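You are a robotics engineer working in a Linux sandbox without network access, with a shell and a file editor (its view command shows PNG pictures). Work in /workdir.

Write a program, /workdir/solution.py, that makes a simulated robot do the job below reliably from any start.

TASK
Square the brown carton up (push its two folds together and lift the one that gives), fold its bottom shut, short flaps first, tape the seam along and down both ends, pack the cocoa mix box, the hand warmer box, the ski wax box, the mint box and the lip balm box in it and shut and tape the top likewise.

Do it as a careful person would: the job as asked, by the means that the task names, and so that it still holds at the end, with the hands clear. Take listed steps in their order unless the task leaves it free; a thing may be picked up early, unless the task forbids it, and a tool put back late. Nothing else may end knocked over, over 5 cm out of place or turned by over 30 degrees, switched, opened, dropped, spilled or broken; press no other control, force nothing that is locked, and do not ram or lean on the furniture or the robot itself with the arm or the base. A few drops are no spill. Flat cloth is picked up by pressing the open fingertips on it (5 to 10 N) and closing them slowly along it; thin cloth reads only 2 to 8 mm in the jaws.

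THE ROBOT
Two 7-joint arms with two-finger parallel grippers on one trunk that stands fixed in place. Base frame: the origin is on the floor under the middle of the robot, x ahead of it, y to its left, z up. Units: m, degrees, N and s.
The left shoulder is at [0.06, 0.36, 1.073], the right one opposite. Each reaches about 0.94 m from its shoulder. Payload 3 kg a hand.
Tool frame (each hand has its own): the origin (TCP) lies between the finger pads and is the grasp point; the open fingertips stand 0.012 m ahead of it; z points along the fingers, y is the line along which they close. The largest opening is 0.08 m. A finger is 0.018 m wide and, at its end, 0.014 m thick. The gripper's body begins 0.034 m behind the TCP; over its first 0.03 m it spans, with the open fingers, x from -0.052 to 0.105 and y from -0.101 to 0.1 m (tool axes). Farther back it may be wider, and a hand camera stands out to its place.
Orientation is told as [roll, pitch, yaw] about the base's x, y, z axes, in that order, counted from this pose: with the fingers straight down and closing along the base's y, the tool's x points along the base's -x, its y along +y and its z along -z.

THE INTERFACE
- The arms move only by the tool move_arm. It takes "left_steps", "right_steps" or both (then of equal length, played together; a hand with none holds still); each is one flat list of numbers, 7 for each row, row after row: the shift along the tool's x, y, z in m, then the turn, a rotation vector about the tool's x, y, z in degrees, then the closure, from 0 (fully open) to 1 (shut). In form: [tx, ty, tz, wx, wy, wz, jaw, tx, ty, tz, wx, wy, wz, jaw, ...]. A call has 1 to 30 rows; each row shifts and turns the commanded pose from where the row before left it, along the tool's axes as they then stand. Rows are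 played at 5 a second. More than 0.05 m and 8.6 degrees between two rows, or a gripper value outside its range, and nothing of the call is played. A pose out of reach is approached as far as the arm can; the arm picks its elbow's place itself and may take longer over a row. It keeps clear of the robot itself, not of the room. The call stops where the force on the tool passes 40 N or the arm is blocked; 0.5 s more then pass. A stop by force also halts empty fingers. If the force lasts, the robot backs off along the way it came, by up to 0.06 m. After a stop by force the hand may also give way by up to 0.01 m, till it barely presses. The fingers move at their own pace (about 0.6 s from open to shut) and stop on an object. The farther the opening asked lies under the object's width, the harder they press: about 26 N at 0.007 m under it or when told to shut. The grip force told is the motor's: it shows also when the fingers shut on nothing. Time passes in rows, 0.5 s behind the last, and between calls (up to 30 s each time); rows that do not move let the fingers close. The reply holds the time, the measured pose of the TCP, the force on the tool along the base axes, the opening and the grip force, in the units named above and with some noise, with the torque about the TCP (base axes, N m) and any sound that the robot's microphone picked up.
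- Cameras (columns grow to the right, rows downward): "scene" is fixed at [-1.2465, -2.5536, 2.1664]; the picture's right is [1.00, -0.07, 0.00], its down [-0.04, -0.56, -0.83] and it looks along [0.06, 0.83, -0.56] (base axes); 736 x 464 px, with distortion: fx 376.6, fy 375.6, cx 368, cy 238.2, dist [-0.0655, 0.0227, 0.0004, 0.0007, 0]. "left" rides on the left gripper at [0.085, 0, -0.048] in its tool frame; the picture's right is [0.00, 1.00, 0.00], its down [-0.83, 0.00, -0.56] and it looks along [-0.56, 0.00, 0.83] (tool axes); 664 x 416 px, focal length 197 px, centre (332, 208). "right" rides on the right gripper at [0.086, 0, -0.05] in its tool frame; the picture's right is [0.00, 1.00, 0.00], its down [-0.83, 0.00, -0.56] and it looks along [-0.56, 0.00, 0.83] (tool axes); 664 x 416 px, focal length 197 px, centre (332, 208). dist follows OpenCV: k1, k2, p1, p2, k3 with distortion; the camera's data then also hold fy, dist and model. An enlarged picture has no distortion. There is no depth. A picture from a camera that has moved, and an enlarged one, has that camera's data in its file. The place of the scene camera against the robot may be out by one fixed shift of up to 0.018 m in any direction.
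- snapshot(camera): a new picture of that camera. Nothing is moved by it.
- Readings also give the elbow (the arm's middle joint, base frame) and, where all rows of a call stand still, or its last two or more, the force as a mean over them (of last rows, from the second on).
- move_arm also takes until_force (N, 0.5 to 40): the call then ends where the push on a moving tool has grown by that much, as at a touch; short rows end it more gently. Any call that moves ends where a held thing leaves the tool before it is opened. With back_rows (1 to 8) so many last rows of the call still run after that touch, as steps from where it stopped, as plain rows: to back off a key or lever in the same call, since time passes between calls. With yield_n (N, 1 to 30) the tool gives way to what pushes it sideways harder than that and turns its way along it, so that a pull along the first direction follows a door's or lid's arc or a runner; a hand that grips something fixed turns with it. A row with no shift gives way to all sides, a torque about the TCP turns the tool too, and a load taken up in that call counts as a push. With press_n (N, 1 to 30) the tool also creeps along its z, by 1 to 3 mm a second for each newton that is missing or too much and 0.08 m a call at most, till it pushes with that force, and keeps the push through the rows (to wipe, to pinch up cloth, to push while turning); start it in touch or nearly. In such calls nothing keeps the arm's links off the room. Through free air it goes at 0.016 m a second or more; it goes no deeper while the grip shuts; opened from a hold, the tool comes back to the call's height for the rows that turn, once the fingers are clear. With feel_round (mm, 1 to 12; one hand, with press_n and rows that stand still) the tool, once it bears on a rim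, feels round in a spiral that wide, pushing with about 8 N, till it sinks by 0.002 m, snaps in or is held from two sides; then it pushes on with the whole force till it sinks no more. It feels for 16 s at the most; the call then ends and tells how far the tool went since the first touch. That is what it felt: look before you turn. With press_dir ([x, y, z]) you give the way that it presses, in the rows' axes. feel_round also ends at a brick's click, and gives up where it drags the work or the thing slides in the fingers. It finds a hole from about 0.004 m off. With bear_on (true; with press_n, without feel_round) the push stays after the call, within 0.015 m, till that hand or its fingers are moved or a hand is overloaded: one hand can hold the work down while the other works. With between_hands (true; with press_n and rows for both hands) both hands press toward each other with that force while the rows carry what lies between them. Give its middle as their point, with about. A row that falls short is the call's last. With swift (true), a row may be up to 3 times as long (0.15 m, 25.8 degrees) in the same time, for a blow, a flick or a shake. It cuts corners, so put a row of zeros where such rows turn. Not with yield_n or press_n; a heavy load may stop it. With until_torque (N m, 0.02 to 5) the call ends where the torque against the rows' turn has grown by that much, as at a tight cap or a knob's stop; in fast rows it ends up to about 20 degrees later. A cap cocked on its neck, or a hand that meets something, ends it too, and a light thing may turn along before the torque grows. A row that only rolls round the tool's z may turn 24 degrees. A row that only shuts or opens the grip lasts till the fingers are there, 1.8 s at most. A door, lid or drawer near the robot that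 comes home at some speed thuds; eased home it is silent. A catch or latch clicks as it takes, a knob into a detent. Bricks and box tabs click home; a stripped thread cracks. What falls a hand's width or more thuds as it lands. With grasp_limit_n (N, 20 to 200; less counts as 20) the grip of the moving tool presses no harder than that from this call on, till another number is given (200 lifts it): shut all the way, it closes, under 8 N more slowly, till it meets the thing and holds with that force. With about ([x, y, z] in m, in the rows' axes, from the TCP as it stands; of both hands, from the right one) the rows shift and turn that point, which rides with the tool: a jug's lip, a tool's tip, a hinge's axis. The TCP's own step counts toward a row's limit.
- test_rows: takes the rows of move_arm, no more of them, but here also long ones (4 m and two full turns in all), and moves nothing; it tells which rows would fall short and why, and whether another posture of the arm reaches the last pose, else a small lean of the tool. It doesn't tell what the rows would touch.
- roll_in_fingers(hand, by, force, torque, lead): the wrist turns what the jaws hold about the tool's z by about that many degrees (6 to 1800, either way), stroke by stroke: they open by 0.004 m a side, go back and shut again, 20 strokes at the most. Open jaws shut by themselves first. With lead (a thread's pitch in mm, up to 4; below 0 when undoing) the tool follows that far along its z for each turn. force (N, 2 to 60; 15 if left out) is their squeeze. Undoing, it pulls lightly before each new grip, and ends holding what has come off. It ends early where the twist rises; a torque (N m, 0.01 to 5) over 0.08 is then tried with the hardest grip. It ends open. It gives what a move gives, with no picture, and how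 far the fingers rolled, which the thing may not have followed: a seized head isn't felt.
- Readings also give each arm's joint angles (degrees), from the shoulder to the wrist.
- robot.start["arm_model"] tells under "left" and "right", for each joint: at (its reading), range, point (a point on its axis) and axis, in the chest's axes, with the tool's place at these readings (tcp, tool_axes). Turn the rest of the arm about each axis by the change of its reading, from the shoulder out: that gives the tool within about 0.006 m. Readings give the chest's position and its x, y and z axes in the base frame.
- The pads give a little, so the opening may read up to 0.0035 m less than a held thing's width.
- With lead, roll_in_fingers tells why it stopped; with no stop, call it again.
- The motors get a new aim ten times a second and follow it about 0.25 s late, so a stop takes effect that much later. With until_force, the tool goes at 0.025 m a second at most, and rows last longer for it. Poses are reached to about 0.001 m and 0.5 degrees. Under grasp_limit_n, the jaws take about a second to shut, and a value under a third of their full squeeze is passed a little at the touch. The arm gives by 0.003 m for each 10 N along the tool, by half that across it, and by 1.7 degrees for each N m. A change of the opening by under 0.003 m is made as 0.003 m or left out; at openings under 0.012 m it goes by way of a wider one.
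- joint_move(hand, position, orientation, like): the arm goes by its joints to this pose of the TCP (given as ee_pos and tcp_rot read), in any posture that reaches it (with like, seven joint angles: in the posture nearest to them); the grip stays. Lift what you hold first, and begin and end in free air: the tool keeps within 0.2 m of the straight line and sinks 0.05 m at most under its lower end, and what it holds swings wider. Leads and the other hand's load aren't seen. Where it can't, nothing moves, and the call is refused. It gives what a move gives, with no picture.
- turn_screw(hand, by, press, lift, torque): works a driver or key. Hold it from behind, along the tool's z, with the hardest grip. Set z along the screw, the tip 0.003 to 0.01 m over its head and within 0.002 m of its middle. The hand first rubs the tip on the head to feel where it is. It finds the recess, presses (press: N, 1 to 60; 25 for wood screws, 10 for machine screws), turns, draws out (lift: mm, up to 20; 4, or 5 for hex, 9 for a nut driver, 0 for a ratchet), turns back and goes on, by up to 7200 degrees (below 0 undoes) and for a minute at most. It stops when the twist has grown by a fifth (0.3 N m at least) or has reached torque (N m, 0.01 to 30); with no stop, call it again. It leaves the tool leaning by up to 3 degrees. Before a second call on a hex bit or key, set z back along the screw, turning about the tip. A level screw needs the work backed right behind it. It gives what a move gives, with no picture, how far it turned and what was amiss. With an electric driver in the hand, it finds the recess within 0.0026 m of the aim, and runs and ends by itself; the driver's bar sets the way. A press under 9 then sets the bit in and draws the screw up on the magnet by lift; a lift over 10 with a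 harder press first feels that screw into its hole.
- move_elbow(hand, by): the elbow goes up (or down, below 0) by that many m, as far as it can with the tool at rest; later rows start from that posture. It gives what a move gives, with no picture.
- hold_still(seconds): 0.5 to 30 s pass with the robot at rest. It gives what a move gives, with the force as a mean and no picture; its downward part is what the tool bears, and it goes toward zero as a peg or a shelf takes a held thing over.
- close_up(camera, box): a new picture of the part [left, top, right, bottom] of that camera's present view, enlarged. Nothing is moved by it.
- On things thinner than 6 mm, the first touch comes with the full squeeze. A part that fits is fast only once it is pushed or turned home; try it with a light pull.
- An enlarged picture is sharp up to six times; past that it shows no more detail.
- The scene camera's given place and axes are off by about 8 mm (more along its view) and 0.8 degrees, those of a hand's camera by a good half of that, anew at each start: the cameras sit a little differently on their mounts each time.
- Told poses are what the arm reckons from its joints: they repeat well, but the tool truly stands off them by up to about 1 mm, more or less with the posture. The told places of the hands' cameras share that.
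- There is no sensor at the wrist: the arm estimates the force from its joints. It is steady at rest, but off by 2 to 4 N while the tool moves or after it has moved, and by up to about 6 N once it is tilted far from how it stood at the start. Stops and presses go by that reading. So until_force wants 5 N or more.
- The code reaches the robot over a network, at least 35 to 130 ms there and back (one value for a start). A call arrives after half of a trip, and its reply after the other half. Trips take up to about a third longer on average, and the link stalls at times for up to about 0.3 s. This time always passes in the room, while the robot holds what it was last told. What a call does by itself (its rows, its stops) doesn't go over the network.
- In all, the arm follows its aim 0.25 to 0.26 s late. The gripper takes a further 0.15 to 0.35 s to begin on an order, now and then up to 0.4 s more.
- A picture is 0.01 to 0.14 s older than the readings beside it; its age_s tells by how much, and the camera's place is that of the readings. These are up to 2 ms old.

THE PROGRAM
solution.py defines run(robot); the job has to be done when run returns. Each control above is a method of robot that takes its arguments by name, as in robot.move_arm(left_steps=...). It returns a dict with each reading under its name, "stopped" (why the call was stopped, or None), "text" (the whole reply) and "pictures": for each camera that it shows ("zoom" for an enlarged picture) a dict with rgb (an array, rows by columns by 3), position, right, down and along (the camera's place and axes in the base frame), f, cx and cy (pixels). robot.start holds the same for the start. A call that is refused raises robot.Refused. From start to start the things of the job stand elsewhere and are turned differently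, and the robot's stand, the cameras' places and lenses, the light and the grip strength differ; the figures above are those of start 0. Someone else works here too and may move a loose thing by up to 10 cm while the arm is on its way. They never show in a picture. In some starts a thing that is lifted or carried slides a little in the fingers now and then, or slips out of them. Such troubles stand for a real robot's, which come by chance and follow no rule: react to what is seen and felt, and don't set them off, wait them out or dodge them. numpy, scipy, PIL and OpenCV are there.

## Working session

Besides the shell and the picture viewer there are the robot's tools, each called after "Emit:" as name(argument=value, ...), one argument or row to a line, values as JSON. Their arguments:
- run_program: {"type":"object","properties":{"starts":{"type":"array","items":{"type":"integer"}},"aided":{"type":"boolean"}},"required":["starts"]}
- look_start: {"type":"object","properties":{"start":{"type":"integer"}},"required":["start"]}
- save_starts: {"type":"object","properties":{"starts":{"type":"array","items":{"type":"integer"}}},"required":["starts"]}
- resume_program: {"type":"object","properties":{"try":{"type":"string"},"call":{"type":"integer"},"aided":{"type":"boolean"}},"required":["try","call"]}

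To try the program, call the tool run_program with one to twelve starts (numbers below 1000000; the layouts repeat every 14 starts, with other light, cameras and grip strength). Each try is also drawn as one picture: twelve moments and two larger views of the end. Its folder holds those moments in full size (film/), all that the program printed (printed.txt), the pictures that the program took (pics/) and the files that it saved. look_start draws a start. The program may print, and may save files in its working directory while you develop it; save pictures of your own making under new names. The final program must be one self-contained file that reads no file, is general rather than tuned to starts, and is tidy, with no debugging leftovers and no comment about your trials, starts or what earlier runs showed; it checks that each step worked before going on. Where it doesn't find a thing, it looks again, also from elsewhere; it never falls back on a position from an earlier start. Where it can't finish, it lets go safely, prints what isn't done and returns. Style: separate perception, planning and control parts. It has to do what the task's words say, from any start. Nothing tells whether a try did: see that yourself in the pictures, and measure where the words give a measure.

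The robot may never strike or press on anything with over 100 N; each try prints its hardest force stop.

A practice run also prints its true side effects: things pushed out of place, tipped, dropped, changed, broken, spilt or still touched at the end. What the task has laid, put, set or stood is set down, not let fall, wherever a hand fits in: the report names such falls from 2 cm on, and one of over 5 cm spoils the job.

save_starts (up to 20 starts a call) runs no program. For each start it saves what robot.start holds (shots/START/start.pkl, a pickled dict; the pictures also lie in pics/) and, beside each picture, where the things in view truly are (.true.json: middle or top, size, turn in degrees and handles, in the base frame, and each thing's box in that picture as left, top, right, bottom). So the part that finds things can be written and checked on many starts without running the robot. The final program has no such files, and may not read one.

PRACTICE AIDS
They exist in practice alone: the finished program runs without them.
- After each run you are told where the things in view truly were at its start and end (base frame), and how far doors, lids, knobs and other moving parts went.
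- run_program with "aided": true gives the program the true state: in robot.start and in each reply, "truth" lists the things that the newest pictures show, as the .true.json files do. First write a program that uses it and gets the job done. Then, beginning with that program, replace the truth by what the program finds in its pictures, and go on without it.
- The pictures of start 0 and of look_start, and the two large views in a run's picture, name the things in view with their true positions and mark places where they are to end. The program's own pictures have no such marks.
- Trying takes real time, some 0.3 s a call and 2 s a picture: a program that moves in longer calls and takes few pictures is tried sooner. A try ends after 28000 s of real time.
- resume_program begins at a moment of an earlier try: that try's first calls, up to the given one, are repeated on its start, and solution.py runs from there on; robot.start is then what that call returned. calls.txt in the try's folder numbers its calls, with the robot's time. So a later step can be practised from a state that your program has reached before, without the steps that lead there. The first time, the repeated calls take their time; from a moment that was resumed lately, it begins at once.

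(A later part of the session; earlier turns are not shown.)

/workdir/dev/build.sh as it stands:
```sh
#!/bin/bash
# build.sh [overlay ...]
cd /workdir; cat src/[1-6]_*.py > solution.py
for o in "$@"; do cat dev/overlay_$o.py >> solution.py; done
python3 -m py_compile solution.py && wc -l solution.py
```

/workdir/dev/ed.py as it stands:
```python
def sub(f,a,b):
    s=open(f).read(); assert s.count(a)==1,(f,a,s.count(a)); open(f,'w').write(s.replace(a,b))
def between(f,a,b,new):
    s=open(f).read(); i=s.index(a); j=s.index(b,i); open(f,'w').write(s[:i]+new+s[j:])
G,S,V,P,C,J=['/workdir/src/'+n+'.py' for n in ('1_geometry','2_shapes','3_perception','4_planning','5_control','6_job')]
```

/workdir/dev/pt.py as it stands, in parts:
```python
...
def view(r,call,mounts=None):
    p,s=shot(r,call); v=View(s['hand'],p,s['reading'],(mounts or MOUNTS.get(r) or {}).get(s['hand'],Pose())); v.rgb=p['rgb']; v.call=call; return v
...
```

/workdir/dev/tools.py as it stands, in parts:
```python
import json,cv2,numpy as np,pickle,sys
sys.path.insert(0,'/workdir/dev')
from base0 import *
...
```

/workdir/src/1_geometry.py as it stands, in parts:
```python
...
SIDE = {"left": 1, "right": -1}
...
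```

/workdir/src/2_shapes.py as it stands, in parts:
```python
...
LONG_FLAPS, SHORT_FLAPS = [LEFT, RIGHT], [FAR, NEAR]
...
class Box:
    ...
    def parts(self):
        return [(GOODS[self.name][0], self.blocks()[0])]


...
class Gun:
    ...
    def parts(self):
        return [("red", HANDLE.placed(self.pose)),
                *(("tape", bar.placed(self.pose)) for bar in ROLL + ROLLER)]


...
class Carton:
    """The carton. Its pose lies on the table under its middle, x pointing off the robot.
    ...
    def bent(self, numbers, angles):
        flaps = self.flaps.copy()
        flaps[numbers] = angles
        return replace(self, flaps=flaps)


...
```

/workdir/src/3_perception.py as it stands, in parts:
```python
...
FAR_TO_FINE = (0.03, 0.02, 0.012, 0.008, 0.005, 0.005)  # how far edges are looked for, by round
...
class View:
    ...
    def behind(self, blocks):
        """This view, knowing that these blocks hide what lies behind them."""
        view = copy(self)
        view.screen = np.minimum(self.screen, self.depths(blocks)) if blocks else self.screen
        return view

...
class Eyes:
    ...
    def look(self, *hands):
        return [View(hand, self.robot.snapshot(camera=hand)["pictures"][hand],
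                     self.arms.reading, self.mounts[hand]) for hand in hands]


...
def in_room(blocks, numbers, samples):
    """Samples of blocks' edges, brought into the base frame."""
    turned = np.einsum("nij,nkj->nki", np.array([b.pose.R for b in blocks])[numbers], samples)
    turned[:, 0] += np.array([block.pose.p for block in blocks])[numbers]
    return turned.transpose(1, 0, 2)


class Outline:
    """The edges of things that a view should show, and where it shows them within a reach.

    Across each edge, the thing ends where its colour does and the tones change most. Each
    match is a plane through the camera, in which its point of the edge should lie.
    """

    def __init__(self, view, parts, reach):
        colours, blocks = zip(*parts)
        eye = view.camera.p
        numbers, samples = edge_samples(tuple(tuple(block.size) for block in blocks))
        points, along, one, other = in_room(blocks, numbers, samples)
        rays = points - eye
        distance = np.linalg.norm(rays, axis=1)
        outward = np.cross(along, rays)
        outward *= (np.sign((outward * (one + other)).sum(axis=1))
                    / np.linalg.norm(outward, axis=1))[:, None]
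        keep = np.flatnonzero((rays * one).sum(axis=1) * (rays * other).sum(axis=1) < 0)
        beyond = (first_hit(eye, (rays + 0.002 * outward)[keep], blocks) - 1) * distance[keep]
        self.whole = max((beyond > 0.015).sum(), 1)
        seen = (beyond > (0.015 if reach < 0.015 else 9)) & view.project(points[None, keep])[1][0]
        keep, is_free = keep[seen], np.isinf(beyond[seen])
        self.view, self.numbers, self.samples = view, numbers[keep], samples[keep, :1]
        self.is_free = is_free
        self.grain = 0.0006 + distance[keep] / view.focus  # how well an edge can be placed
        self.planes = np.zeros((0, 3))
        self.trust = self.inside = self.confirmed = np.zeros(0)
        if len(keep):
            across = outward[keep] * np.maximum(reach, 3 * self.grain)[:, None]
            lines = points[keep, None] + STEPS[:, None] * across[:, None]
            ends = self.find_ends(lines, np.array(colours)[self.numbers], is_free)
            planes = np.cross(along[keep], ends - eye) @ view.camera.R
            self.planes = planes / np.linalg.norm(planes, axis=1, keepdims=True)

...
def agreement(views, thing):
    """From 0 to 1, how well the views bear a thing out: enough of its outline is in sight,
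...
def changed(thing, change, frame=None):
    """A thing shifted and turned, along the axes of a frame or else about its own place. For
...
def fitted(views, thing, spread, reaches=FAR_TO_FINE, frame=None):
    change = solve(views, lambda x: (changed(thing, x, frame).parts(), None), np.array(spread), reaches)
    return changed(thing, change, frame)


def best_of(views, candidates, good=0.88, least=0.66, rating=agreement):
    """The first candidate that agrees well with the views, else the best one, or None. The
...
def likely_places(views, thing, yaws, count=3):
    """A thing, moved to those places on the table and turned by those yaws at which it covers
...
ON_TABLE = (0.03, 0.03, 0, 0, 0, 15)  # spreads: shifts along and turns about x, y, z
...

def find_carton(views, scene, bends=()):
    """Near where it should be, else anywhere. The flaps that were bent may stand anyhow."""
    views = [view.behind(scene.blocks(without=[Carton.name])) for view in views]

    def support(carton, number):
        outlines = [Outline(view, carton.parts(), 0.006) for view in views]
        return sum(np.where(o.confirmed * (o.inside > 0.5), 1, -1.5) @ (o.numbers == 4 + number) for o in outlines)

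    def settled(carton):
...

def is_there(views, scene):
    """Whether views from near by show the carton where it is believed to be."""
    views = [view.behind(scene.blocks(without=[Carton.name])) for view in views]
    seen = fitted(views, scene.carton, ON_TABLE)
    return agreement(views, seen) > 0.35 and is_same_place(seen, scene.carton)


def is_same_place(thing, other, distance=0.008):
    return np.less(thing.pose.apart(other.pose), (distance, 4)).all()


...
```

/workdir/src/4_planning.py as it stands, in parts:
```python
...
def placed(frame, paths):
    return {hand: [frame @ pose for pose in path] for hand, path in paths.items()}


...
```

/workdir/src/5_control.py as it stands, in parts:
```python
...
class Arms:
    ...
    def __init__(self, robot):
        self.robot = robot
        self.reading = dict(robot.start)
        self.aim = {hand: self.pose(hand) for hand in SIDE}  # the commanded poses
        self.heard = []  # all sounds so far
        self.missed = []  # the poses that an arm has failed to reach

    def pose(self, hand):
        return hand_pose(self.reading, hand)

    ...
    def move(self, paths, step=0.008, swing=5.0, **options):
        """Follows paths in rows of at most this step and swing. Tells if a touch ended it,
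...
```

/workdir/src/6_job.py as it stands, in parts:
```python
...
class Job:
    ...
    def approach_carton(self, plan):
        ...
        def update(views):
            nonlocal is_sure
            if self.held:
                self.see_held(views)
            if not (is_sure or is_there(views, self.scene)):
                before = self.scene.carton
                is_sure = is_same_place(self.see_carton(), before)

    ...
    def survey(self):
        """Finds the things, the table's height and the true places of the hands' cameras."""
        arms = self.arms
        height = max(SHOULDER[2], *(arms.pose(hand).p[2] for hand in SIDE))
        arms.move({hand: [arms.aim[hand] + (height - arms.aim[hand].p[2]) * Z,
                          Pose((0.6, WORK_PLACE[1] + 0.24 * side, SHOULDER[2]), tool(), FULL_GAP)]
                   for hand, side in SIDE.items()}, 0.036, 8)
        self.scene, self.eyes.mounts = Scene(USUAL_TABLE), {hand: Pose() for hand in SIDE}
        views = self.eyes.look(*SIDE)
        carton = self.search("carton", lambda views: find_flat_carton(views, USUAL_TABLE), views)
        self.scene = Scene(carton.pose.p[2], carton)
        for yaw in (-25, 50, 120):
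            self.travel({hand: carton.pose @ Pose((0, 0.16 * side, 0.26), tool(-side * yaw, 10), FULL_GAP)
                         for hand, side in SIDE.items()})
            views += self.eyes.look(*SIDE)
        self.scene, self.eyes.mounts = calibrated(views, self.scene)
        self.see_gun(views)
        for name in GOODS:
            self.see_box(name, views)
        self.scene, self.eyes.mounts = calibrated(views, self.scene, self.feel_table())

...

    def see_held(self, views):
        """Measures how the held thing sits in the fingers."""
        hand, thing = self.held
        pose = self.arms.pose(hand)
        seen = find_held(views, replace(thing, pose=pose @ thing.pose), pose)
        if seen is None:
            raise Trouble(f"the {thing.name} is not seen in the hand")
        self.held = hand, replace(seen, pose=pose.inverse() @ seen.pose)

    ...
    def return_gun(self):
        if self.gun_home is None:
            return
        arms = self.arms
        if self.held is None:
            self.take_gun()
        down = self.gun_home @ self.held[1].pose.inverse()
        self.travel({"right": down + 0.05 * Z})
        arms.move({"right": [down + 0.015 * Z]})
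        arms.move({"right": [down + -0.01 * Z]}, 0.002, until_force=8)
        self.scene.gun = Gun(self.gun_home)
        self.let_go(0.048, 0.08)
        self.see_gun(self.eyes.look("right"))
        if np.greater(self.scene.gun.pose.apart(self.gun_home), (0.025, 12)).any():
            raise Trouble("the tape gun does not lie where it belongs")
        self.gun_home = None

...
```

```bash
cd /workdir/dev; cat > /tmp/e.py <<'EOF'
import sys; sys.path.insert(0,'/workdir/dev')
from ed import *
between(V,"def find_carton(","def is_there(",'''def settled(views, carton):
    stands = carton.stance == "standing"
    carton = fitted(views, carton, (*ON_TABLE, 2 if stands else 15, 0, 0, 0, 0),
                    (0.045, 0.035, 0.03, 0.025, 0.02, 0.016))
    return fitted(views, carton, (*ON_TABLE, 6, *[8 * stands] * 4), (*FAR_TO_FINE[2:], 0.005))


def with_flaps(views, carton, numbers):
    """A standing carton with these flaps at the angles that the views bear out best."""
    def support(bent, number):
        outlines = [Outline(view, bent.parts(), 0.006, only=4 + number) for view in views]
        return sum(np.where(o.confirmed * (o.inside > 0.5), 1, -1.5).sum() for o in outlines)

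    if carton.stance != "standing":
        return carton
    for number in numbers:
        carton = max((carton, *(carton.bent([number], angle) for angle in range(-96, 100, 3))),
                     key=lambda bent: support(bent, number))
    return fitted(views, carton, (*ON_TABLE, 6, 8, 8, 8, 8), FAR_TO_FINE[3:])


def find_carton(views, scene, bends=()):
    """Near where it should be, else anywhere. The flaps that were bent may stand anyhow."""
    views = [view.behind(scene.blocks(without=[Carton.name])) for view in views[-4:]]
    expected = with_flaps(views, settled(views, scene.carton), bends)
    score = agreement(views, expected) * is_same_place(expected, scene.carton, 0.015)
    if score > 0.68:
        return expected

    def candidates():
        yield from (expected, *(settled(views, shape) for shape in scene.instead))
        places = [guess for shape in (scene.carton, *scene.instead)
                  for guess in likely_places(views, shape, range(-30, 31, 6), 1)]
        fits = [expected]
        for shift, yaw, guess in islice(product((0 * X, X, -X, Y, -Y), (0, 10, -10), places), 22):
            fits.append(settled(views, changed(guess, np.r_[0.025 * shift, yaw * Z])))
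            yield fits[-1]
        for fit in sorted(fits, key=lambda fit: -agreement(views, fit))[:3]:
            yield with_flaps(views, fit, LONG_FLAPS + SHORT_FLAPS)

    return best_of(views, candidates(), 0.76, 0.66) or (expected if score > 0.5 else None)


''')
sub(V,"""    def __init__(self, view, parts, reach):
""","""    def __init__(self, view, parts, reach, only=None):
""")
sub(V,"""        points, along, one, other = in_room(blocks, numbers, samples)
""","""        if only is not None:
            numbers, samples = numbers[numbers == only], samples[numbers == only]
        points, along, one, other = in_room(blocks, numbers, samples)
""")
sub(V,'''    """The edges of things that a view should show, and where it shows them within a reach.
''','''    """The edges of parts (or of only one) that a view should show, and where it shows them
    within a reach.
''')
sub(J,"""            if self.held:
                self.see_held(views)
            if not (is_sure or is_there(views, self.scene)):
""","""            if self.held:
                self.see_held(views)
            if not (is_sure or is_there(self.past_held(views), self.scene)):
""")
sub(J,"""            views += self.eyes.look(*SIDE)
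            found = find(views)
""","""            views += self.past_held(self.eyes.look(*SIDE))
            found = find(views)
""")
sub(J,"""    def see_held(self, views):
""",'''    def past_held(self, views):
        """New views, knowing that a held thing hides part of them."""
        if self.held is None:
            return views
        hand, thing = self.held
        blocks = [block.placed(self.arms.pose(hand)) for block in thing.blocks()]
        return [view.behind(blocks) for view in views]

    def see_held(self, views):
''')
sub(J,"""        arms.move({"right": [down + -0.01 * Z]}, 0.002, until_force=8)
""","""        if arms.move({"right": [down + 0.001 * Z]}, 0.002, until_force=8):
            arms.move({"right": [arms.aim["right"] + 0.001 * Z]})
""")
EOF
python3 /tmp/e.py; ./build.sh >/dev/null; (python3 r.py carton,there 62_1:0-275 62_9:0-260 > /tmp/o1 &  python3 r.py carton,there 62_3 62_2:0-490 >/tmp/o2; wait); cat /tmp/o1 /tmp/o2; grep -h "return_gun\|take_gun r.*,7[56].\]" ../runs/062_start[129]/log.txt | sed 's/ q\[[^]]*\]//g' | cut -c1-70 | head -40
```

```text
62_1 [260, 261] 6 carton 0.1,0.2,0.0 yaw0.3 skew-0.2 fl[2, -25, 3, 0] ag0.77 0.3s [-56. -86.   4.   1.]
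62_1 [263, 264] 8 carton -0.0,-0.2,0.0 yaw0.1 skew0.0 fl[2, -23, 1, 1] ag0.75 0.3s [-56. -84.   1.   1.]
51 cases 2 off 11s ag [0.69 0.69 0.71 0.72 0.72 0.73 0.74 0.74 0.74 0.75 0.76 0.77]
62_2 [356] not there
62_2 [377, 378] not there
62_2 [380, 381] 2 carton 0.2,0.4,0.0 yaw-0.4 skew-0.2 fl[0, 0, -1, -13] ag0.87 3.3s [39. 34. 86. 74.]
62_2 [394, 395] 2 carton -0.8,0.9,0.0 yaw-0.5 skew-1.0 fl[1, -1, -2, -15] ag0.85 4.7s [38. 33. 85. 72.]
62_2 [397, 398] 4 carton -0.0,0.8,0.0 yaw-0.3 skew0.3 fl[1, -1, -2, -14] ag0.89 8.4s [38. 33. 85. 73.]
62_2 [400, 401] 6 carton -0.4,1.2,0.0 yaw-0.4 skew1.0 fl[0, 0, -2, -16] ag0.90 7.8s [37. 33. 85. 71.]
62_2 [403, 404] 8 carton -0.3,1.0,0.0 yaw-0.4 skew0.6 fl[-1, 0, -4, -2] ag0.89 7.9s [36. 34. 82. 85.]
62_2 [406, 407] 2 carton -1.2,0.9,0.0 yaw-0.5 skew-1.2 fl[1, 0, -3, -15] ag0.85 0.9s [38. 33. 84. 72.]
62_2 [414, 415] 2 carton -1.4,1.1,0.0 yaw-0.5 skew-1.8 fl[1, 48, -3, -15] ag0.71 0.2s [38. 82. 83. 72.]
85 cases 8 off 54s ag [0.71 0.73 0.74 0.74 0.76 0.76 0.78 0.79 0.79 0.8  0.81 0.81]
  147 t347.3 tape>take_gun r[761,-563,767]F[0,0,0]w28  [690,12,866]165
  148 t349.3 tape>take_gun r[774,-563,767]F[0,-1,0]w28  [690,12,866]16
  149 t352.5 tape>take_gun r[774,-563,758]F[-4,-1,8]w28  [690,12,866]1
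  150 t353.3 tape>take_gun r[774,-563,758]F[-4,-1,7]w28  [690,12,866]1
  195 t459.3 return_gun>travel r[769,-564,810]F[0,-1,-3]w22  [695,15,8
  196 t460.9 attempt>return_gun r[769,-564,774]F[0,-1,-4]w22  [695,15,
  197 t464.1 attempt>return_gun r[769,-564,758]F[0,-2,-3]w22  [695,15,
  199 t467.1 return_gun>let_go r[770,-564,837]F[-1,-1,0]w48  [695,15,8
  157 t339.8 tape>take_gun r[794,-484,767]F[0,-1,1]w28  [679,13,866]16
  158 t341.7 tape>take_gun r[806,-486,768]F[-2,0,-1]w28  [679,13,866]1
  159 t344.9 tape>take_gun r[807,-487,758]F[-2,-1,6]w28  [679,13,866]1
  160 t345.6 tape>take_gun r[807,-487,758]F[-2,-1,5]w28  [679,13,866]1
  201 t441.8 return_gun>travel r[804,-486,808]F[-2,-1,-2]w22  [682,20,
  202 t443.4 attempt>return_gun r[804,-486,773]F[0,2,-4]w22  [682,20,8
  203 t446.3 attempt>return_gun r[804,-487,757]F[0,1,-2]w22  [682,20,8
  205 t449.1 return_gun>let_go r[804,-486,838]F[-1,0,-2]w48  [682,20,8
  426 t947.9 tape>take_gun r[796,-486,768]F[1,-1,-1]w28 bT87 fT87 [681
  427 t949.9 tape>take_gun r[808,-489,769]F[-1,0,0]w28 bT87 fT87 [681,
  428 t953.0 tape>take_gun r[809,-489,757]F[-1,0,4]w28 bT87 fT87 [681,
  429 t953.8 tape>take_gun r[809,-489,758]F[0,0,3]w28 bT87 fT87 [681,1
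  472 t1049.7 return_gun>travel r[806,-486,810]F[2,-1,-3]w22  [699,9,7
  473 t1051.3 recover>return_gun r[806,-487,774]F[0,1,-2]w22  [699,9,7
  474 t1054.3 recover>return_gun r[806,-487,758]F[2,0,-3]w22  [699,9,7
  476 t1057.2 return_gun>let_go r[807,-486,837]F[-2,0,-1]w48  [699,9,7
  145 t315.3 tape>take_gun r[682,-493,767]F[2,-1,1]w28  [686,9,866]166
  146 t317.2 tape>take_gun r[695,-490,768]F[1,-2,2]w28  [686,9,866]166
  147 t320.4 tape>take_gun r[696,-491,758]F[-1,-2,8]w28  [686,9,866]16
  148 t321.1 tape>take_gun r[696,-491,758]F[-1,-2,6]w28  [686,9,866]16
  191 t420.7 return_gun>travel r[691,-491,808]F[1,-1,-3]w22  [688,12,8
  192 t422.3 attempt>return_gun r[691,-491,773]F[1,-1,-2]w22  [688,12,
  193 t425.2 attempt>return_gun r[690,-491,758]F[0,0,-2]w22  [688,12,8
  195 t428.0 return_gun>let_go r[690,-491,838]F[0,-2,1]w48  [688,12,86
```

```bash
cd /workdir; sed -i 's/if arms.move({"right": \[down + 0.001 \* Z\]}, 0.002, until_force=8)/if arms.move({"right": [down]}, 0.002, until_force=8)/' src/6_job.py; dev/build.sh log check; python3 dev/mock.py 2>&1 | tail -5
```

```text
2192 solution.py
  368 t0.0 park>travel r[560,-400,1080]F[0,0,0]w80 q[70,0,0,120,0,60,0]  heard: rip, rip, rip, rip
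  369 t0.0 unwind>unwind r[560,-400,1080]F[0,0,0]w80 q[0,0,0,120,0,60,0]  heard: rip, rip, rip, rip
  370 t0.0 park>travel l[560,280,1080]F[0,0,0]w80 q[0,0,0,120,0,60,0] r[560,-400,1080]F[0,0,0]w80 q[0,0,0,120,0,60,0]  heard: rip, rip, rip, rip
END call 370 t 0.0 real 24 cpu 24
mock done
```

Emit:
run_program(
  starts=[4,5,7,8,10,11],
  aided=true,
)

```text
start 4: the program ran to its end; ended at 1137 s after 534 calls; force stops 0; side effects: ski wax box was let fall 3 cm into its place; picture: runs/063_start4/film.png
truly, at the start (base frame, m): cocoa mix box middle [0.884, 0.185, 0.758], turned 113.0 degrees; brown carton inside top [0.677, -0.024, 0.818], turned -102.0 degrees; hand warmer box middle [0.758, 0.17, 0.758], turned -166.0 degrees; ski wax box middle [0.665, 0.261, 0.754], turned -163.0 degrees; mint box middle [0.653, -0.345, 0.752], turned 127.0 degrees; lip balm box middle [0.859, -0.377, 0.751], turned 153.0 degrees; brown carton back bottom flap middle [0.603, -0.161, 0.751], turned to 0.0 degrees (shut 90.0, open 0.0); brown carton back wall middle [0.69, -0.179, 0.751], turned to 178.0 degrees (shut 90.0, open 0.0); brown carton back top flap middle [0.777, -0.198, 0.751], turned to 0.0 degrees (shut 90.0, open 0.0); brown carton left bottom flap middle [0.644, 0.019, 0.748], turned to 0.0 degrees (shut 90.0, open 0.0); brown carton front bottom flap middle [0.633, -0.015, 0.742], turned to 0.0 degrees (shut 90.0, open 0.0); brown carton left wall middle [0.727, 0.002, 0.748], turned to 2.0 degrees (shut 90.0, open 0.0); brown carton front top flap middle [0.807, -0.051, 0.742], turned to 0.0 degrees (shut 90.0, open 0.0)
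truly, at the end (base frame, m): brown carton middle [0.691, 0.013, 0.792], turned -13.0 degrees; brown carton back top flap middle [0.665, -0.1, 0.843], turned to 90.3 degrees (shut 90.0, open 0.0); brown carton left top flap middle [0.602, -0.046, 0.839], turned to 90.0 degrees (shut 90.0, open 0.0); brown carton back wall middle [0.656, -0.137, 0.792], turned to 90.0 degrees (shut 90.0, open 0.0); brown carton front top flap middle [0.682, -0.024, 0.843], turned to 90.3 degrees (shut 90.0, open 0.0); brown carton left wall middle [0.564, -0.037, 0.792], turned to 90.0 degrees (shut 90.0, open 0.0)
truly, parts that move: brown carton back bottom flap turns from 90 (shut) to 0 (open) degrees: 0 at the start, -123 to 90.3 on the way, 90 at the end; brown carton back wall turns from 90 (shut) to 0 (open) degrees: 178 at the start, 45 to 178 on the way, 90 at the end; brown carton back top flap turns from 90 (shut) to 0 (open) degrees: 0 at the start, -124.3 to 90.3 on the way, 90.3 at the end; brown carton left bottom flap turns from 90 (shut) to 0 (open) degrees: 0 at the start, 0 to 101.7 on the way, 89.7 at the end; brown carton front bottom flap turns from 90 (shut) to 0 (open) degrees: 0 at the start, -121 to 90.5 on the way, 90 at the end; brown carton left wall turns from 90 (shut) to 0 (open) degrees: 2 at the start, 2 to 135 on the way, 90 at the end; brown carton front top flap turns from 90 (shut) to 0 (open) degrees: 0 at the start, -119.8 to 90.5 on the way, 90.3 at the end; brown carton left top flap turns from 90 (shut) to 0 (open) degrees: 0 at the start, 0 to 102.5 on the way, 90 at the end
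Trying to tape the top: the tape was not heard to go on all the way.
Trying to tape the top: the tape was not heard to go on all the way.
Trying to tape the top: the tape was not heard to go on all the way.
Trying to tape the top: stopped in row 19 (right hand): the held thing left the tool; the commanded pose is now the measured one.
Not done: tape the top; put the tape gun back from the top.

start 5: the program ran to its end; ended at 1391 s after 669 calls; force stops 0; side effects: cocoa mix box was let fall 2 cm into its place; ski wax box was let fall 3 cm into its place; picture: runs/063_start5/film.png
truly, at the start (base frame, m): brown carton middle [0.722, -0.046, 0.742], turned -89.0 degrees; cocoa mix box middle [0.803, 0.141, 0.758], turned 126.0 degrees; brown carton inside top [0.678, -0.047, 0.818], turned -89.0 degrees; hand warmer box middle [0.748, 0.326, 0.758], turned 120.0 degrees; ski wax box middle [0.673, 0.176, 0.754], turned -122.0 degrees; mint box middle [0.762, -0.386, 0.752], turned -169.0 degrees; lip balm box middle [0.857, -0.359, 0.751], turned 71.0 degrees; brown carton back bottom flap middle [0.637, -0.198, 0.751], turned to 0.0 degrees (shut 90.0, open 0.0); brown carton back wall middle [0.725, -0.196, 0.751], turned to 178.0 degrees (shut 90.0, open 0.0); brown carton back top flap middle [0.814, -0.194, 0.751], turned to 0.0 degrees (shut 90.0, open 0.0); brown carton front bottom flap middle [0.634, -0.048, 0.742], turned to 0.0 degrees (shut 90.0, open 0.0); brown carton left bottom flap middle [0.637, -0.013, 0.748], turned to 0.0 degrees (shut 90.0, open 0.0); brown carton left wall middle [0.722, -0.011, 0.748], turned to 2.0 degrees (shut 90.0, open 0.0); brown carton left top flap middle [0.807, -0.01, 0.748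], turned to 0.0 degrees (shut 90.0, open 0.0); brown carton front top flap middle [0.811, -0.045, 0.742], turned to 0.0 degrees (shut 90.0, open 0.0); red tape gun middle [0.712, -0.542, 0.769], turned 4.0 degrees
truly, at the end (base frame, m): brown carton middle [0.682, 0.015, 0.792], turned -15.0 degrees; red tape gun middle [0.73, -0.549, 0.769], turned -4.0 degrees; brown carton back top flap middle [0.653, -0.097, 0.843], turned to 90.3 degrees (shut 90.0, open 0.0); brown carton front top flap middle [0.672, -0.022, 0.843], turned to 90.3 degrees (shut 90.0, open 0.0); brown carton back wall middle [0.643, -0.134, 0.792], turned to 90.1 degrees (shut 90.0, open 0.0); brown carton left top flap middle [0.591, -0.041, 0.839], turned to 90.0 degrees (shut 90.0, open 0.0); brown carton left wall middle [0.554, -0.032, 0.792], turned to 89.9 degrees (shut 90.0, open 0.0); brown carton right top flap middle [0.734, -0.078, 0.839], turned to 90.0 degrees (shut 90.0, open 0.0)
truly, parts that move: brown carton back bottom flap turns from 90 (shut) to 0 (open) degrees: 0 at the start, -123.6 to 90.3 on the way, 90 at the end; brown carton back wall turns from 90 (shut) to 0 (open) degrees: 178 at the start, 45 to 178 on the way, 90.1 at the end; brown carton back top flap turns from 90 (shut) to 0 (open) degrees: 0 at the start, -124.5 to 90.3 on the way, 90.3 at the end; brown carton front bottom flap turns from 90 (shut) to 0 (open) degrees: 0 at the start, -122.6 to 90.5 on the way, 90 at the end; brown carton left bottom flap turns from 90 (shut) to 0 (open) degrees: 0 at the start, 0 to 101.8 on the way, 89.7 at the end; brown carton left wall turns from 90 (shut) to 0 (open) degrees: 2 at the start, 2 to 135 on the way, 89.9 at the end; brown carton left top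 flap turns from 90 (shut) to 0 (open) degrees: 0 at the start, 0 to 100.3 on the way, 90 at the end; brown carton front top flap turns from 90 (shut) to 0 (open) degrees: 0 at the start, -120.8 to 90.5 on the way, 90.3 at the end
Trying to make room for the carton: the mint box cannot be handled where it lies.
Trying to tape the top: the tape was not heard to go on all the way.
Trying to tape the top: the tape was not heard to go on all the way.
Trying to tape the top: the tape was not heard to go on all the way.
Trying to tape the top: the tape was not heard to go on all the way.
Not done: tape the top; put the tape gun back from the top.

start 7: the program ran to its end; ended at 511 s after 274 calls; force stops 0; side effects: none; picture: runs/063_start7/film.png
truly, at the start (base frame, m): cocoa mix box middle [0.813, 0.282, 0.758], turned -103.0 degrees; brown carton inside top [0.666, 0.018, 0.818], turned -108.0 degrees; hand warmer box middle [0.639, 0.277, 0.758], turned -156.0 degrees; ski wax box middle [0.701, 0.181, 0.754], turned 1.0 degrees; mint box middle [0.604, -0.312, 0.752], turned 21.0 degrees; lip balm box middle [0.898, -0.24, 0.751], turned -64.0 degrees; brown carton back wall middle [0.661, -0.138, 0.751], turned to 178.0 degrees (shut 90.0, open 0.0); brown carton left bottom flap middle [0.638, 0.064, 0.748], turned to 0.0 degrees (shut 90.0, open 0.0); brown carton back bottom flap middle [0.577, -0.111, 0.751], turned to 0.0 degrees (shut 90.0, open 0.0); brown carton right bottom flap middle [0.57, -0.145, 0.744], turned to -0.0 degrees (shut 90.0, open 0.0); brown carton back top flap middle [0.746, -0.166, 0.751], turned to 0.0 degrees (shut 90.0, open 0.0); brown carton front bottom flap middle [0.624, 0.032, 0.742],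 turned to 0.0 degrees (shut 90.0, open 0.0); brown carton left wall middle [0.719, 0.037, 0.748], turned to 2.0 degrees (shut 90.0, open 0.0); brown carton front top flap middle [0.793, -0.024, 0.742], turned to 0.0 degrees (shut 90.0, open 0.0); brown carton left top flap middle [0.8, 0.011, 0.748], turned to 0.0 degrees (shut 90.0, open 0.0); red tape gun middle [0.744, -0.477, 0.769], turned -12.0 degrees
truly, at the end (base frame, m): brown carton middle [0.674, 0.011, 0.866], turned 164.0 degrees; cocoa mix box middle [0.813, 0.282, 0.758], turned -103.0 degrees; hand warmer box middle [0.639, 0.277, 0.758], turned -156.0 degrees; ski wax box middle [0.69, 0.2, 0.754], turned 180.0 degrees; mint box middle [0.614, -0.35, 0.752], turned 180.0 degrees; lip balm box middle [0.815, -0.296, 0.751], turned 98.0 degrees; brown carton front bottom flap middle [0.667, -0.012, 0.946], turned to 40.3 degrees (shut 90.0, open 0.0); brown carton back bottom flap middle [0.638, -0.114, 0.947], turned to 38.0 degrees (shut 90.0, open 0.0); brown carton left bottom flap middle [0.724, -0.082, 0.916], turned to 86.1 degrees (shut 90.0, open 0.0); brown carton left wall middle [0.76, -0.093, 0.866], turned to 89.8 degrees (shut 90.0, open 0.0); brown carton back wall middle [0.632, -0.136, 0.866], turned to 90.2 degrees (shut 90.0, open 0.0); brown carton right bottom flap middle [0.582, -0.043, 0.916], turned to 85.8 degrees (shut 90.0, open 0.0); brown carton front top flap middle [0.673, 0.011, 0.778], turned to 1.2 degrees (shut 90.0, open 0.0); brown carton left top flap middle [0.759, -0.092, 0.782], turned to 2.9 degrees (shut 90.0, open 0.0); red tape gun middle [0.93, -0.316, 0.767], turned 134.0 degrees; brown carton back top flap middle [0.632, -0.136, 0.778], turned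 to 1.4 degrees (shut 90.0, open 0.0)
truly, parts that move: brown carton back wall turns from 90 (shut) to 0 (open) degrees: 178 at the start, 45 to 178 on the way, 90.2 at the end; brown carton left bottom flap turns from 90 (shut) to 0 (open) degrees: 0 at the start, 0 to 103.1 on the way, 86.1 at the end; brown carton back bottom flap turns from 90 (shut) to 0 (open) degrees: 0 at the start, -128.3 to 90.3 on the way, 38 at the end; brown carton right bottom flap turns from 90 (shut) to 0 (open) degrees: -0 at the start, -0 to 103.2 on the way, 85.8 at the end; brown carton back top flap turns from 90 (shut) to 0 (open) degrees: 0 at the start, -1.8 to 2.2 on the way, 1.4 at the end; brown carton front bottom flap turns from 90 (shut) to 0 (open) degrees: 0 at the start, -118.5 to 90.4 on the way, 40.3 at the end; brown carton left wall turns from 90 (shut) to 0 (open) degrees: 2 at the start, 2 to 135 on the way, 89.8 at the end; brown carton front top flap turns from 90 (shut) to 0 (open) degrees: 0 at the start, -0.7 to 1.2 on the way, 1.2 at the end
Trying to tape the bottom: stopped in row 5 (right hand): the held thing left the tool; the commanded pose is now the measured one.
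Trying to tape the bottom: the tape gun is not seen.
Trying to tape the bottom: the tape gun is not seen.
Trying to tape the bottom: the tape gun is not seen.
Trying to let go: the tape gun is not seen.
Trying to let go: the tape gun is not seen.
Trying to let go: the tape gun is not seen.
Trying to let go: the tape gun is not seen.
Not done: tape the bottom; put the tape gun back from the bottom; tip the carton on its end; stand the carton upright; make room for packing; spread the long top flaps; pack the cocoa mix box; pack the hand warmer box; pack the ski wax box; pack the mint box; pack the lip balm box; fold the short top flaps; fold the long top flaps; tape the top; put the tape gun back from the top.

start 8: the program ran to its end; ended at 1062 s after 489 calls; force stops 0; side effects: cocoa mix box was let fall 2 cm into its place; ski wax box was let fall 2 cm into its place; picture: runs/063_start8/film.png
truly, at the start (base frame, m): cocoa mix box middle [0.772, 0.151, 0.758], turned -81.0 degrees; brown carton inside top [0.705, -0.045, 0.818], turned -90.0 degrees; hand warmer box middle [0.749, 0.282, 0.758], turned -86.0 degrees; ski wax box middle [0.61, 0.178, 0.754], turned -111.0 degrees; mint box middle [0.69, -0.38, 0.752], turned 4.0 degrees; lip balm box middle [0.832, -0.359, 0.751], turned 32.0 degrees; brown carton back bottom flap middle [0.661, -0.195, 0.751], turned to 0.0 degrees (shut 90.0, open 0.0); brown carton left bottom flap middle [0.665, -0.01, 0.748], turned to 0.0 degrees (shut 90.0, open 0.0); brown carton back wall middle [0.75, -0.195, 0.751], turned to 178.0 degrees (shut 90.0, open 0.0); red tape gun middle [0.743, -0.501, 0.769], turned 2.0 degrees; brown carton front bottom flap middle [0.661, -0.045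, 0.742], turned to 0.0 degrees (shut 90.0, open 0.0); brown carton left wall middle [0.75, -0.01, 0.748], turned to 2.0 degrees (shut 90.0, open 0.0); brown carton back top flap middle [0.839, -0.195, 0.751], turned to 0.0 degrees (shut 90.0, open 0.0)
truly, at the end (base frame, m): brown carton middle [0.686, 0.009, 0.792], turned -15.0 degrees; brown carton back top flap middle [0.663, -0.104, 0.843], turned to 90.3 degrees (shut 90.0, open 0.0); brown carton back wall middle [0.653, -0.141, 0.792], turned to 92.3 degrees (shut 90.0, open 0.0); brown carton front top flap middle [0.677, -0.028, 0.843], turned to 90.3 degrees (shut 90.0, open 0.0); brown carton left top flap middle [0.599, -0.046, 0.839], turned to 90.0 degrees (shut 90.0, open 0.0); red tape gun middle [0.791, -0.461, 0.769], turned -23.0 degrees; brown carton left wall middle [0.561, -0.038, 0.792], turned to 87.7 degrees (shut 90.0, open 0.0); brown carton right top flap middle [0.741, -0.086, 0.839], turned to 90.0 degrees (shut 90.0, open 0.0)
truly, parts that move: brown carton back bottom flap turns from 90 (shut) to 0 (open) degrees: 0 at the start, -124.7 to 90.3 on the way, 90 at the end; brown carton left bottom flap turns from 90 (shut) to 0 (open) degrees: 0 at the start, 0 to 102.9 on the way, 89.7 at the end; brown carton back wall turns from 90 (shut) to 0 (open) degrees: 178 at the start, 45 to 178 on the way, 92.3 at the end; brown carton front bottom flap turns from 90 (shut) to 0 (open) degrees: 0 at the start, -122.3 to 90.4 on the way, 90 at the end; brown carton left wall turns from 90 (shut) to 0 (open) degrees: 2 at the start, 2 to 135 on the way, 87.7 at the end; brown carton back top flap turns from 90 (shut) to 0 (open) degrees: 0 at the start, -126.8 to 90.3 on the way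, 90.3 at the end; brown carton left top flap turns from 90 (shut) to 0 (open) degrees: 0 at the start, 0 to 102.5 on the way, 90 at the end; brown carton front top flap turns from 90 (shut) to 0 (open) degrees: 0 at the start, -120.7 to 90.4 on the way, 90.3 at the end
Trying to tape the top: stopped in row 11 (right hand): the held thing left the tool; the commanded pose is now the measured one.
Trying to tape the top: the tape was not heard to go on all the way.
Trying to tape the top: stopped in row 13 (right hand): the held thing left the tool; the commanded pose is now the measured one.
Trying to tape the top: the tape was not heard to go on all the way.
Trying to let go: stopped in row 17 (right hand): the held thing left the tool; the commanded pose is now the measured one.
Not done: tape the top; put the tape gun back from the top.

start 10: the program ran to its end; ended at 1113 s after 527 calls; force stops 1, the hardest at 40 N; side effects: parcel back top is still touched; parcel front top is still touched; cocoa mix box was let fall 2 cm into its place; ski wax box was let fall 3 cm into its place; picture: runs/063_start10/film.png
truly, at the start (base frame, m): brown carton middle [0.675, -0.023, 0.742], turned -92.0 degrees; cocoa mix box middle [0.814, 0.254, 0.758], turned 174.0 degrees; brown carton inside top [0.631, -0.021, 0.818], turned -92.0 degrees; hand warmer box middle [0.706, 0.267, 0.758], turned -96.0 degrees; ski wax box middle [0.68, 0.14, 0.754], turned -4.0 degrees; mint box middle [0.592, -0.378, 0.752], turned 150.0 degrees; lip balm box middle [0.851, -0.339, 0.751], turned -61.0 degrees; brown carton back bottom flap middle [0.581, -0.169, 0.751], turned to 0.0 degrees (shut 90.0, open 0.0); brown carton back wall middle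 [0.67, -0.173, 0.751], turned to 178.0 degrees (shut 90.0, open 0.0); brown carton back top flap middle [0.759, -0.176, 0.751], turned to 0.0 degrees (shut 90.0, open 0.0); brown carton left bottom flap middle [0.591, 0.015, 0.748], turned to 0.0 degrees (shut 90.0, open 0.0); red tape gun middle [0.743, -0.501, 0.769], turned 2.0 degrees; brown carton left wall middle [0.676, 0.012, 0.748], turned to 2.0 degrees (shut 90.0, open 0.0); brown carton front bottom flap middle [0.586, -0.02, 0.742], turned to 0.0 degrees (shut 90.0, open 0.0); brown carton left top flap middle [0.761, 0.009, 0.748], turned to 0.0 degrees (shut 90.0, open 0.0); brown carton front top flap middle [0.764, -0.026, 0.742], turned to 0.0 degrees (shut 90.0, open 0.0)
truly, at the end (base frame, m): brown carton middle [0.689, 0.016, 0.792], turned -14.0 degrees; brown carton left top flap middle [0.6, -0.039, 0.839], turned to 90.0 degrees (shut 90.0, open 0.0); brown carton left wall middle [0.563, -0.031, 0.792], turned to 88.7 degrees (shut 90.0, open 0.0); brown carton front top flap middle [0.679, -0.021, 0.843], turned to 90.3 degrees (shut 90.0, open 0.0); brown carton back top flap middle [0.663, -0.096, 0.843], turned to 90.3 degrees (shut 90.0, open 0.0); brown carton back wall middle [0.653, -0.133, 0.792], turned to 91.3 degrees (shut 90.0, open 0.0); brown carton right top flap middle [0.742, -0.077, 0.839], turned to 90.0 degrees (shut 90.0, open 0.0); brown carton right wall middle [0.779, -0.086, 0.792], turned to 88.7 degrees (shut 90.0, open 0.0); red tape gun middle [0.933, -0.313, 0.769], turned 107.0 degrees; leaflet middle [1.091, -0.117, 0.873], turned -89.0 degrees
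truly, parts that move: brown carton back bottom flap turns from 90 (shut) to 0 (open) degrees: 0 at the start, -119.2 to 90.3 on the way, 90 at the end; brown carton back wall turns from 90 (shut) to 0 (open) degrees: 178 at the start, 45 to 178 on the way, 91.3 at the end; brown carton back top flap turns from 90 (shut) to 0 (open) degrees: 0 at the start, -120.8 to 90.3 on the way, 90.3 at the end; brown carton left bottom flap turns from 90 (shut) to 0 (open) degrees: 0 at the start, 0 to 102.5 on the way, 89.7 at the end; brown carton left wall turns from 90 (shut) to 0 (open) degrees: 2 at the start, 2 to 135 on the way, 88.7 at the end; brown carton front bottom flap turns from 90 (shut) to 0 (open) degrees: 0 at the start, -126.6 to 90.4 on the way, 90 at the end; brown carton left top flap turns from 90 (shut) to 0 (open) degrees: 0 at the start, 0 to 101 on the way, 90 at the end; brown carton front top flap turns from 90 (shut) to 0 (open) degrees: 0 at the start, -123.5 to 90.4 on the way, 90.3 at the end
Trying to tape the bottom: stopped in row 13 (right hand): the force on the tool passed its limit at 40 N (the readings are from after the stop); the commanded pose is now the measured one.
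Trying to pack the mint box: stopped in row 5 (right hand): the held thing left the tool; the commanded pose is now the measured one.
Trying to tape the top: the tape was not heard to go on all the way.
Trying to tape the top: the tape was not heard to go on all the way.
Trying to tape the top: stopped in row 4 (right hand): the held thing left the tool; the commanded pose is now the measured one.
Trying to tape the top: the right arm cannot reach a pose.
Trying to let go: the right arm cannot reach a pose.
Trying to let go: the right arm cannot reach a pose.
Trying to let go: the right arm cannot reach a pose.
Trying to let go: the right arm cannot reach a pose.
Not done: tape the top; put the tape gun back from the top.

start 11: the program ran to its end; ended at 851 s after 385 calls; force stops 0; side effects: parcel back top is still touched; parcel front top is still touched; cocoa mix box was let fall 2 cm into its place; ski wax box was let fall 2 cm into its place; picture: runs/063_start11/film.png
truly, at the start (base frame, m): cocoa mix box middle [0.89, 0.333, 0.758], turned 73.0 degrees; brown carton inside top [0.692, 0.081, 0.818], turned -106.0 degrees; hand warmer box middle [0.629, 0.368, 0.758], turned 169.0 degrees; ski wax box middle [0.637, 0.256, 0.754], turned -30.0 degrees; mint box middle [0.682, -0.296, 0.752], turned 27.0 degrees; lip balm box middle [0.855, -0.244, 0.751], turned -109.0 degrees; brown carton right bottom flap middle [0.603, -0.086, 0.744], turned to -0.0 degrees (shut 90.0, open 0.0); brown carton back bottom flap middle [0.608, -0.051, 0.751], turned to 0.0 degrees (shut 90.0, open 0.0); brown carton back wall middle [0.694, -0.076, 0.751], turned to 178.0 degrees (shut 90.0, open 0.0); brown carton left bottom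 flap middle [0.663, 0.126, 0.748], turned to 0.0 degrees (shut 90.0, open 0.0); brown carton back top flap middle [0.779, -0.1, 0.751], turned to 0.0 degrees (shut 90.0, open 0.0); brown carton front bottom flap middle [0.65, 0.093, 0.742], turned to 0.0 degrees (shut 90.0, open 0.0); red tape gun middle [0.713, -0.423, 0.769], turned -2.0 degrees; brown carton left wall middle [0.745, 0.102, 0.748], turned to 2.0 degrees (shut 90.0, open 0.0)
truly, at the end (base frame, m): brown carton middle [0.68, 0.021, 0.792], turned -15.0 degrees; brown carton left top flap middle [0.588, -0.034, 0.839], turned to 90.0 degrees (shut 90.0, open 0.0); brown carton left wall middle [0.552, -0.024, 0.792], turned to 89.9 degrees (shut 90.0, open 0.0); brown carton back top flap middle [0.649, -0.091, 0.843], turned to 90.3 degrees (shut 90.0, open 0.0); brown carton front top flap middle [0.67, -0.016, 0.843], turned to 90.3 degrees (shut 90.0, open 0.0); brown carton back wall middle [0.639, -0.127, 0.792], turned to 90.1 degrees (shut 90.0, open 0.0); brown carton right top flap middle [0.73, -0.073, 0.839], turned to 90.0 degrees (shut 90.0, open 0.0); red tape gun middle [0.712, -0.421, 0.769], turned -2.0 degrees; leaflet middle [1.034, 0.03, 0.873], turned -85.0 degrees
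truly, parts that move: brown carton right bottom flap turns from 90 (shut) to 0 (open) degrees: -0 at the start, -0 to 103.3 on the way, 89.7 at the end; brown carton back bottom flap turns from 90 (shut) to 0 (open) degrees: 0 at the start, -126.5 to 90.3 on the way, 90 at the end; brown carton back wall turns from 90 (shut) to 0 (open) degrees: 178 at the start, 45 to 178 on the way, 90.1 at the end; brown carton left bottom flap turns from 90 (shut) to 0 (open) degrees: 0 at the start, 0 to 103.8 on the way, 89.7 at the end; brown carton back top flap turns from 90 (shut) to 0 (open) degrees: 0 at the start, -121.7 to 90.3 on the way, 90.3 at the end; brown carton front bottom flap turns from 90 (shut) to 0 (open) degrees: 0 at the start, -121.1 to 90.5 on the way, 90 at the end; brown carton left wall turns from 90 (shut) to 0 (open) degrees: 2 at the start, 2 to 135 on the way, 89.9 at the end; brown carton left top flap turns from 90 (shut) to 0 (open) degrees: 0 at the start, 0 to 102.6 on the way, 90 at the end
Trying to make room for packing: stopped in row 8 (right hand): the arm was blocked (forearm on something outside); the commanded pose is now the measured one.
Trying to make room for packing: stopped in row 7 (right hand): the arm was blocked (forearm on something outside); the commanded pose is now the measured one.
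CRASH error("OpenCV(4.12.0) /io/opencv/modules/imgproc/src/imgwarp.cpp:1703: error: (-215:Assertion failed) !_map1.empty() in function 'remap'\n")
```

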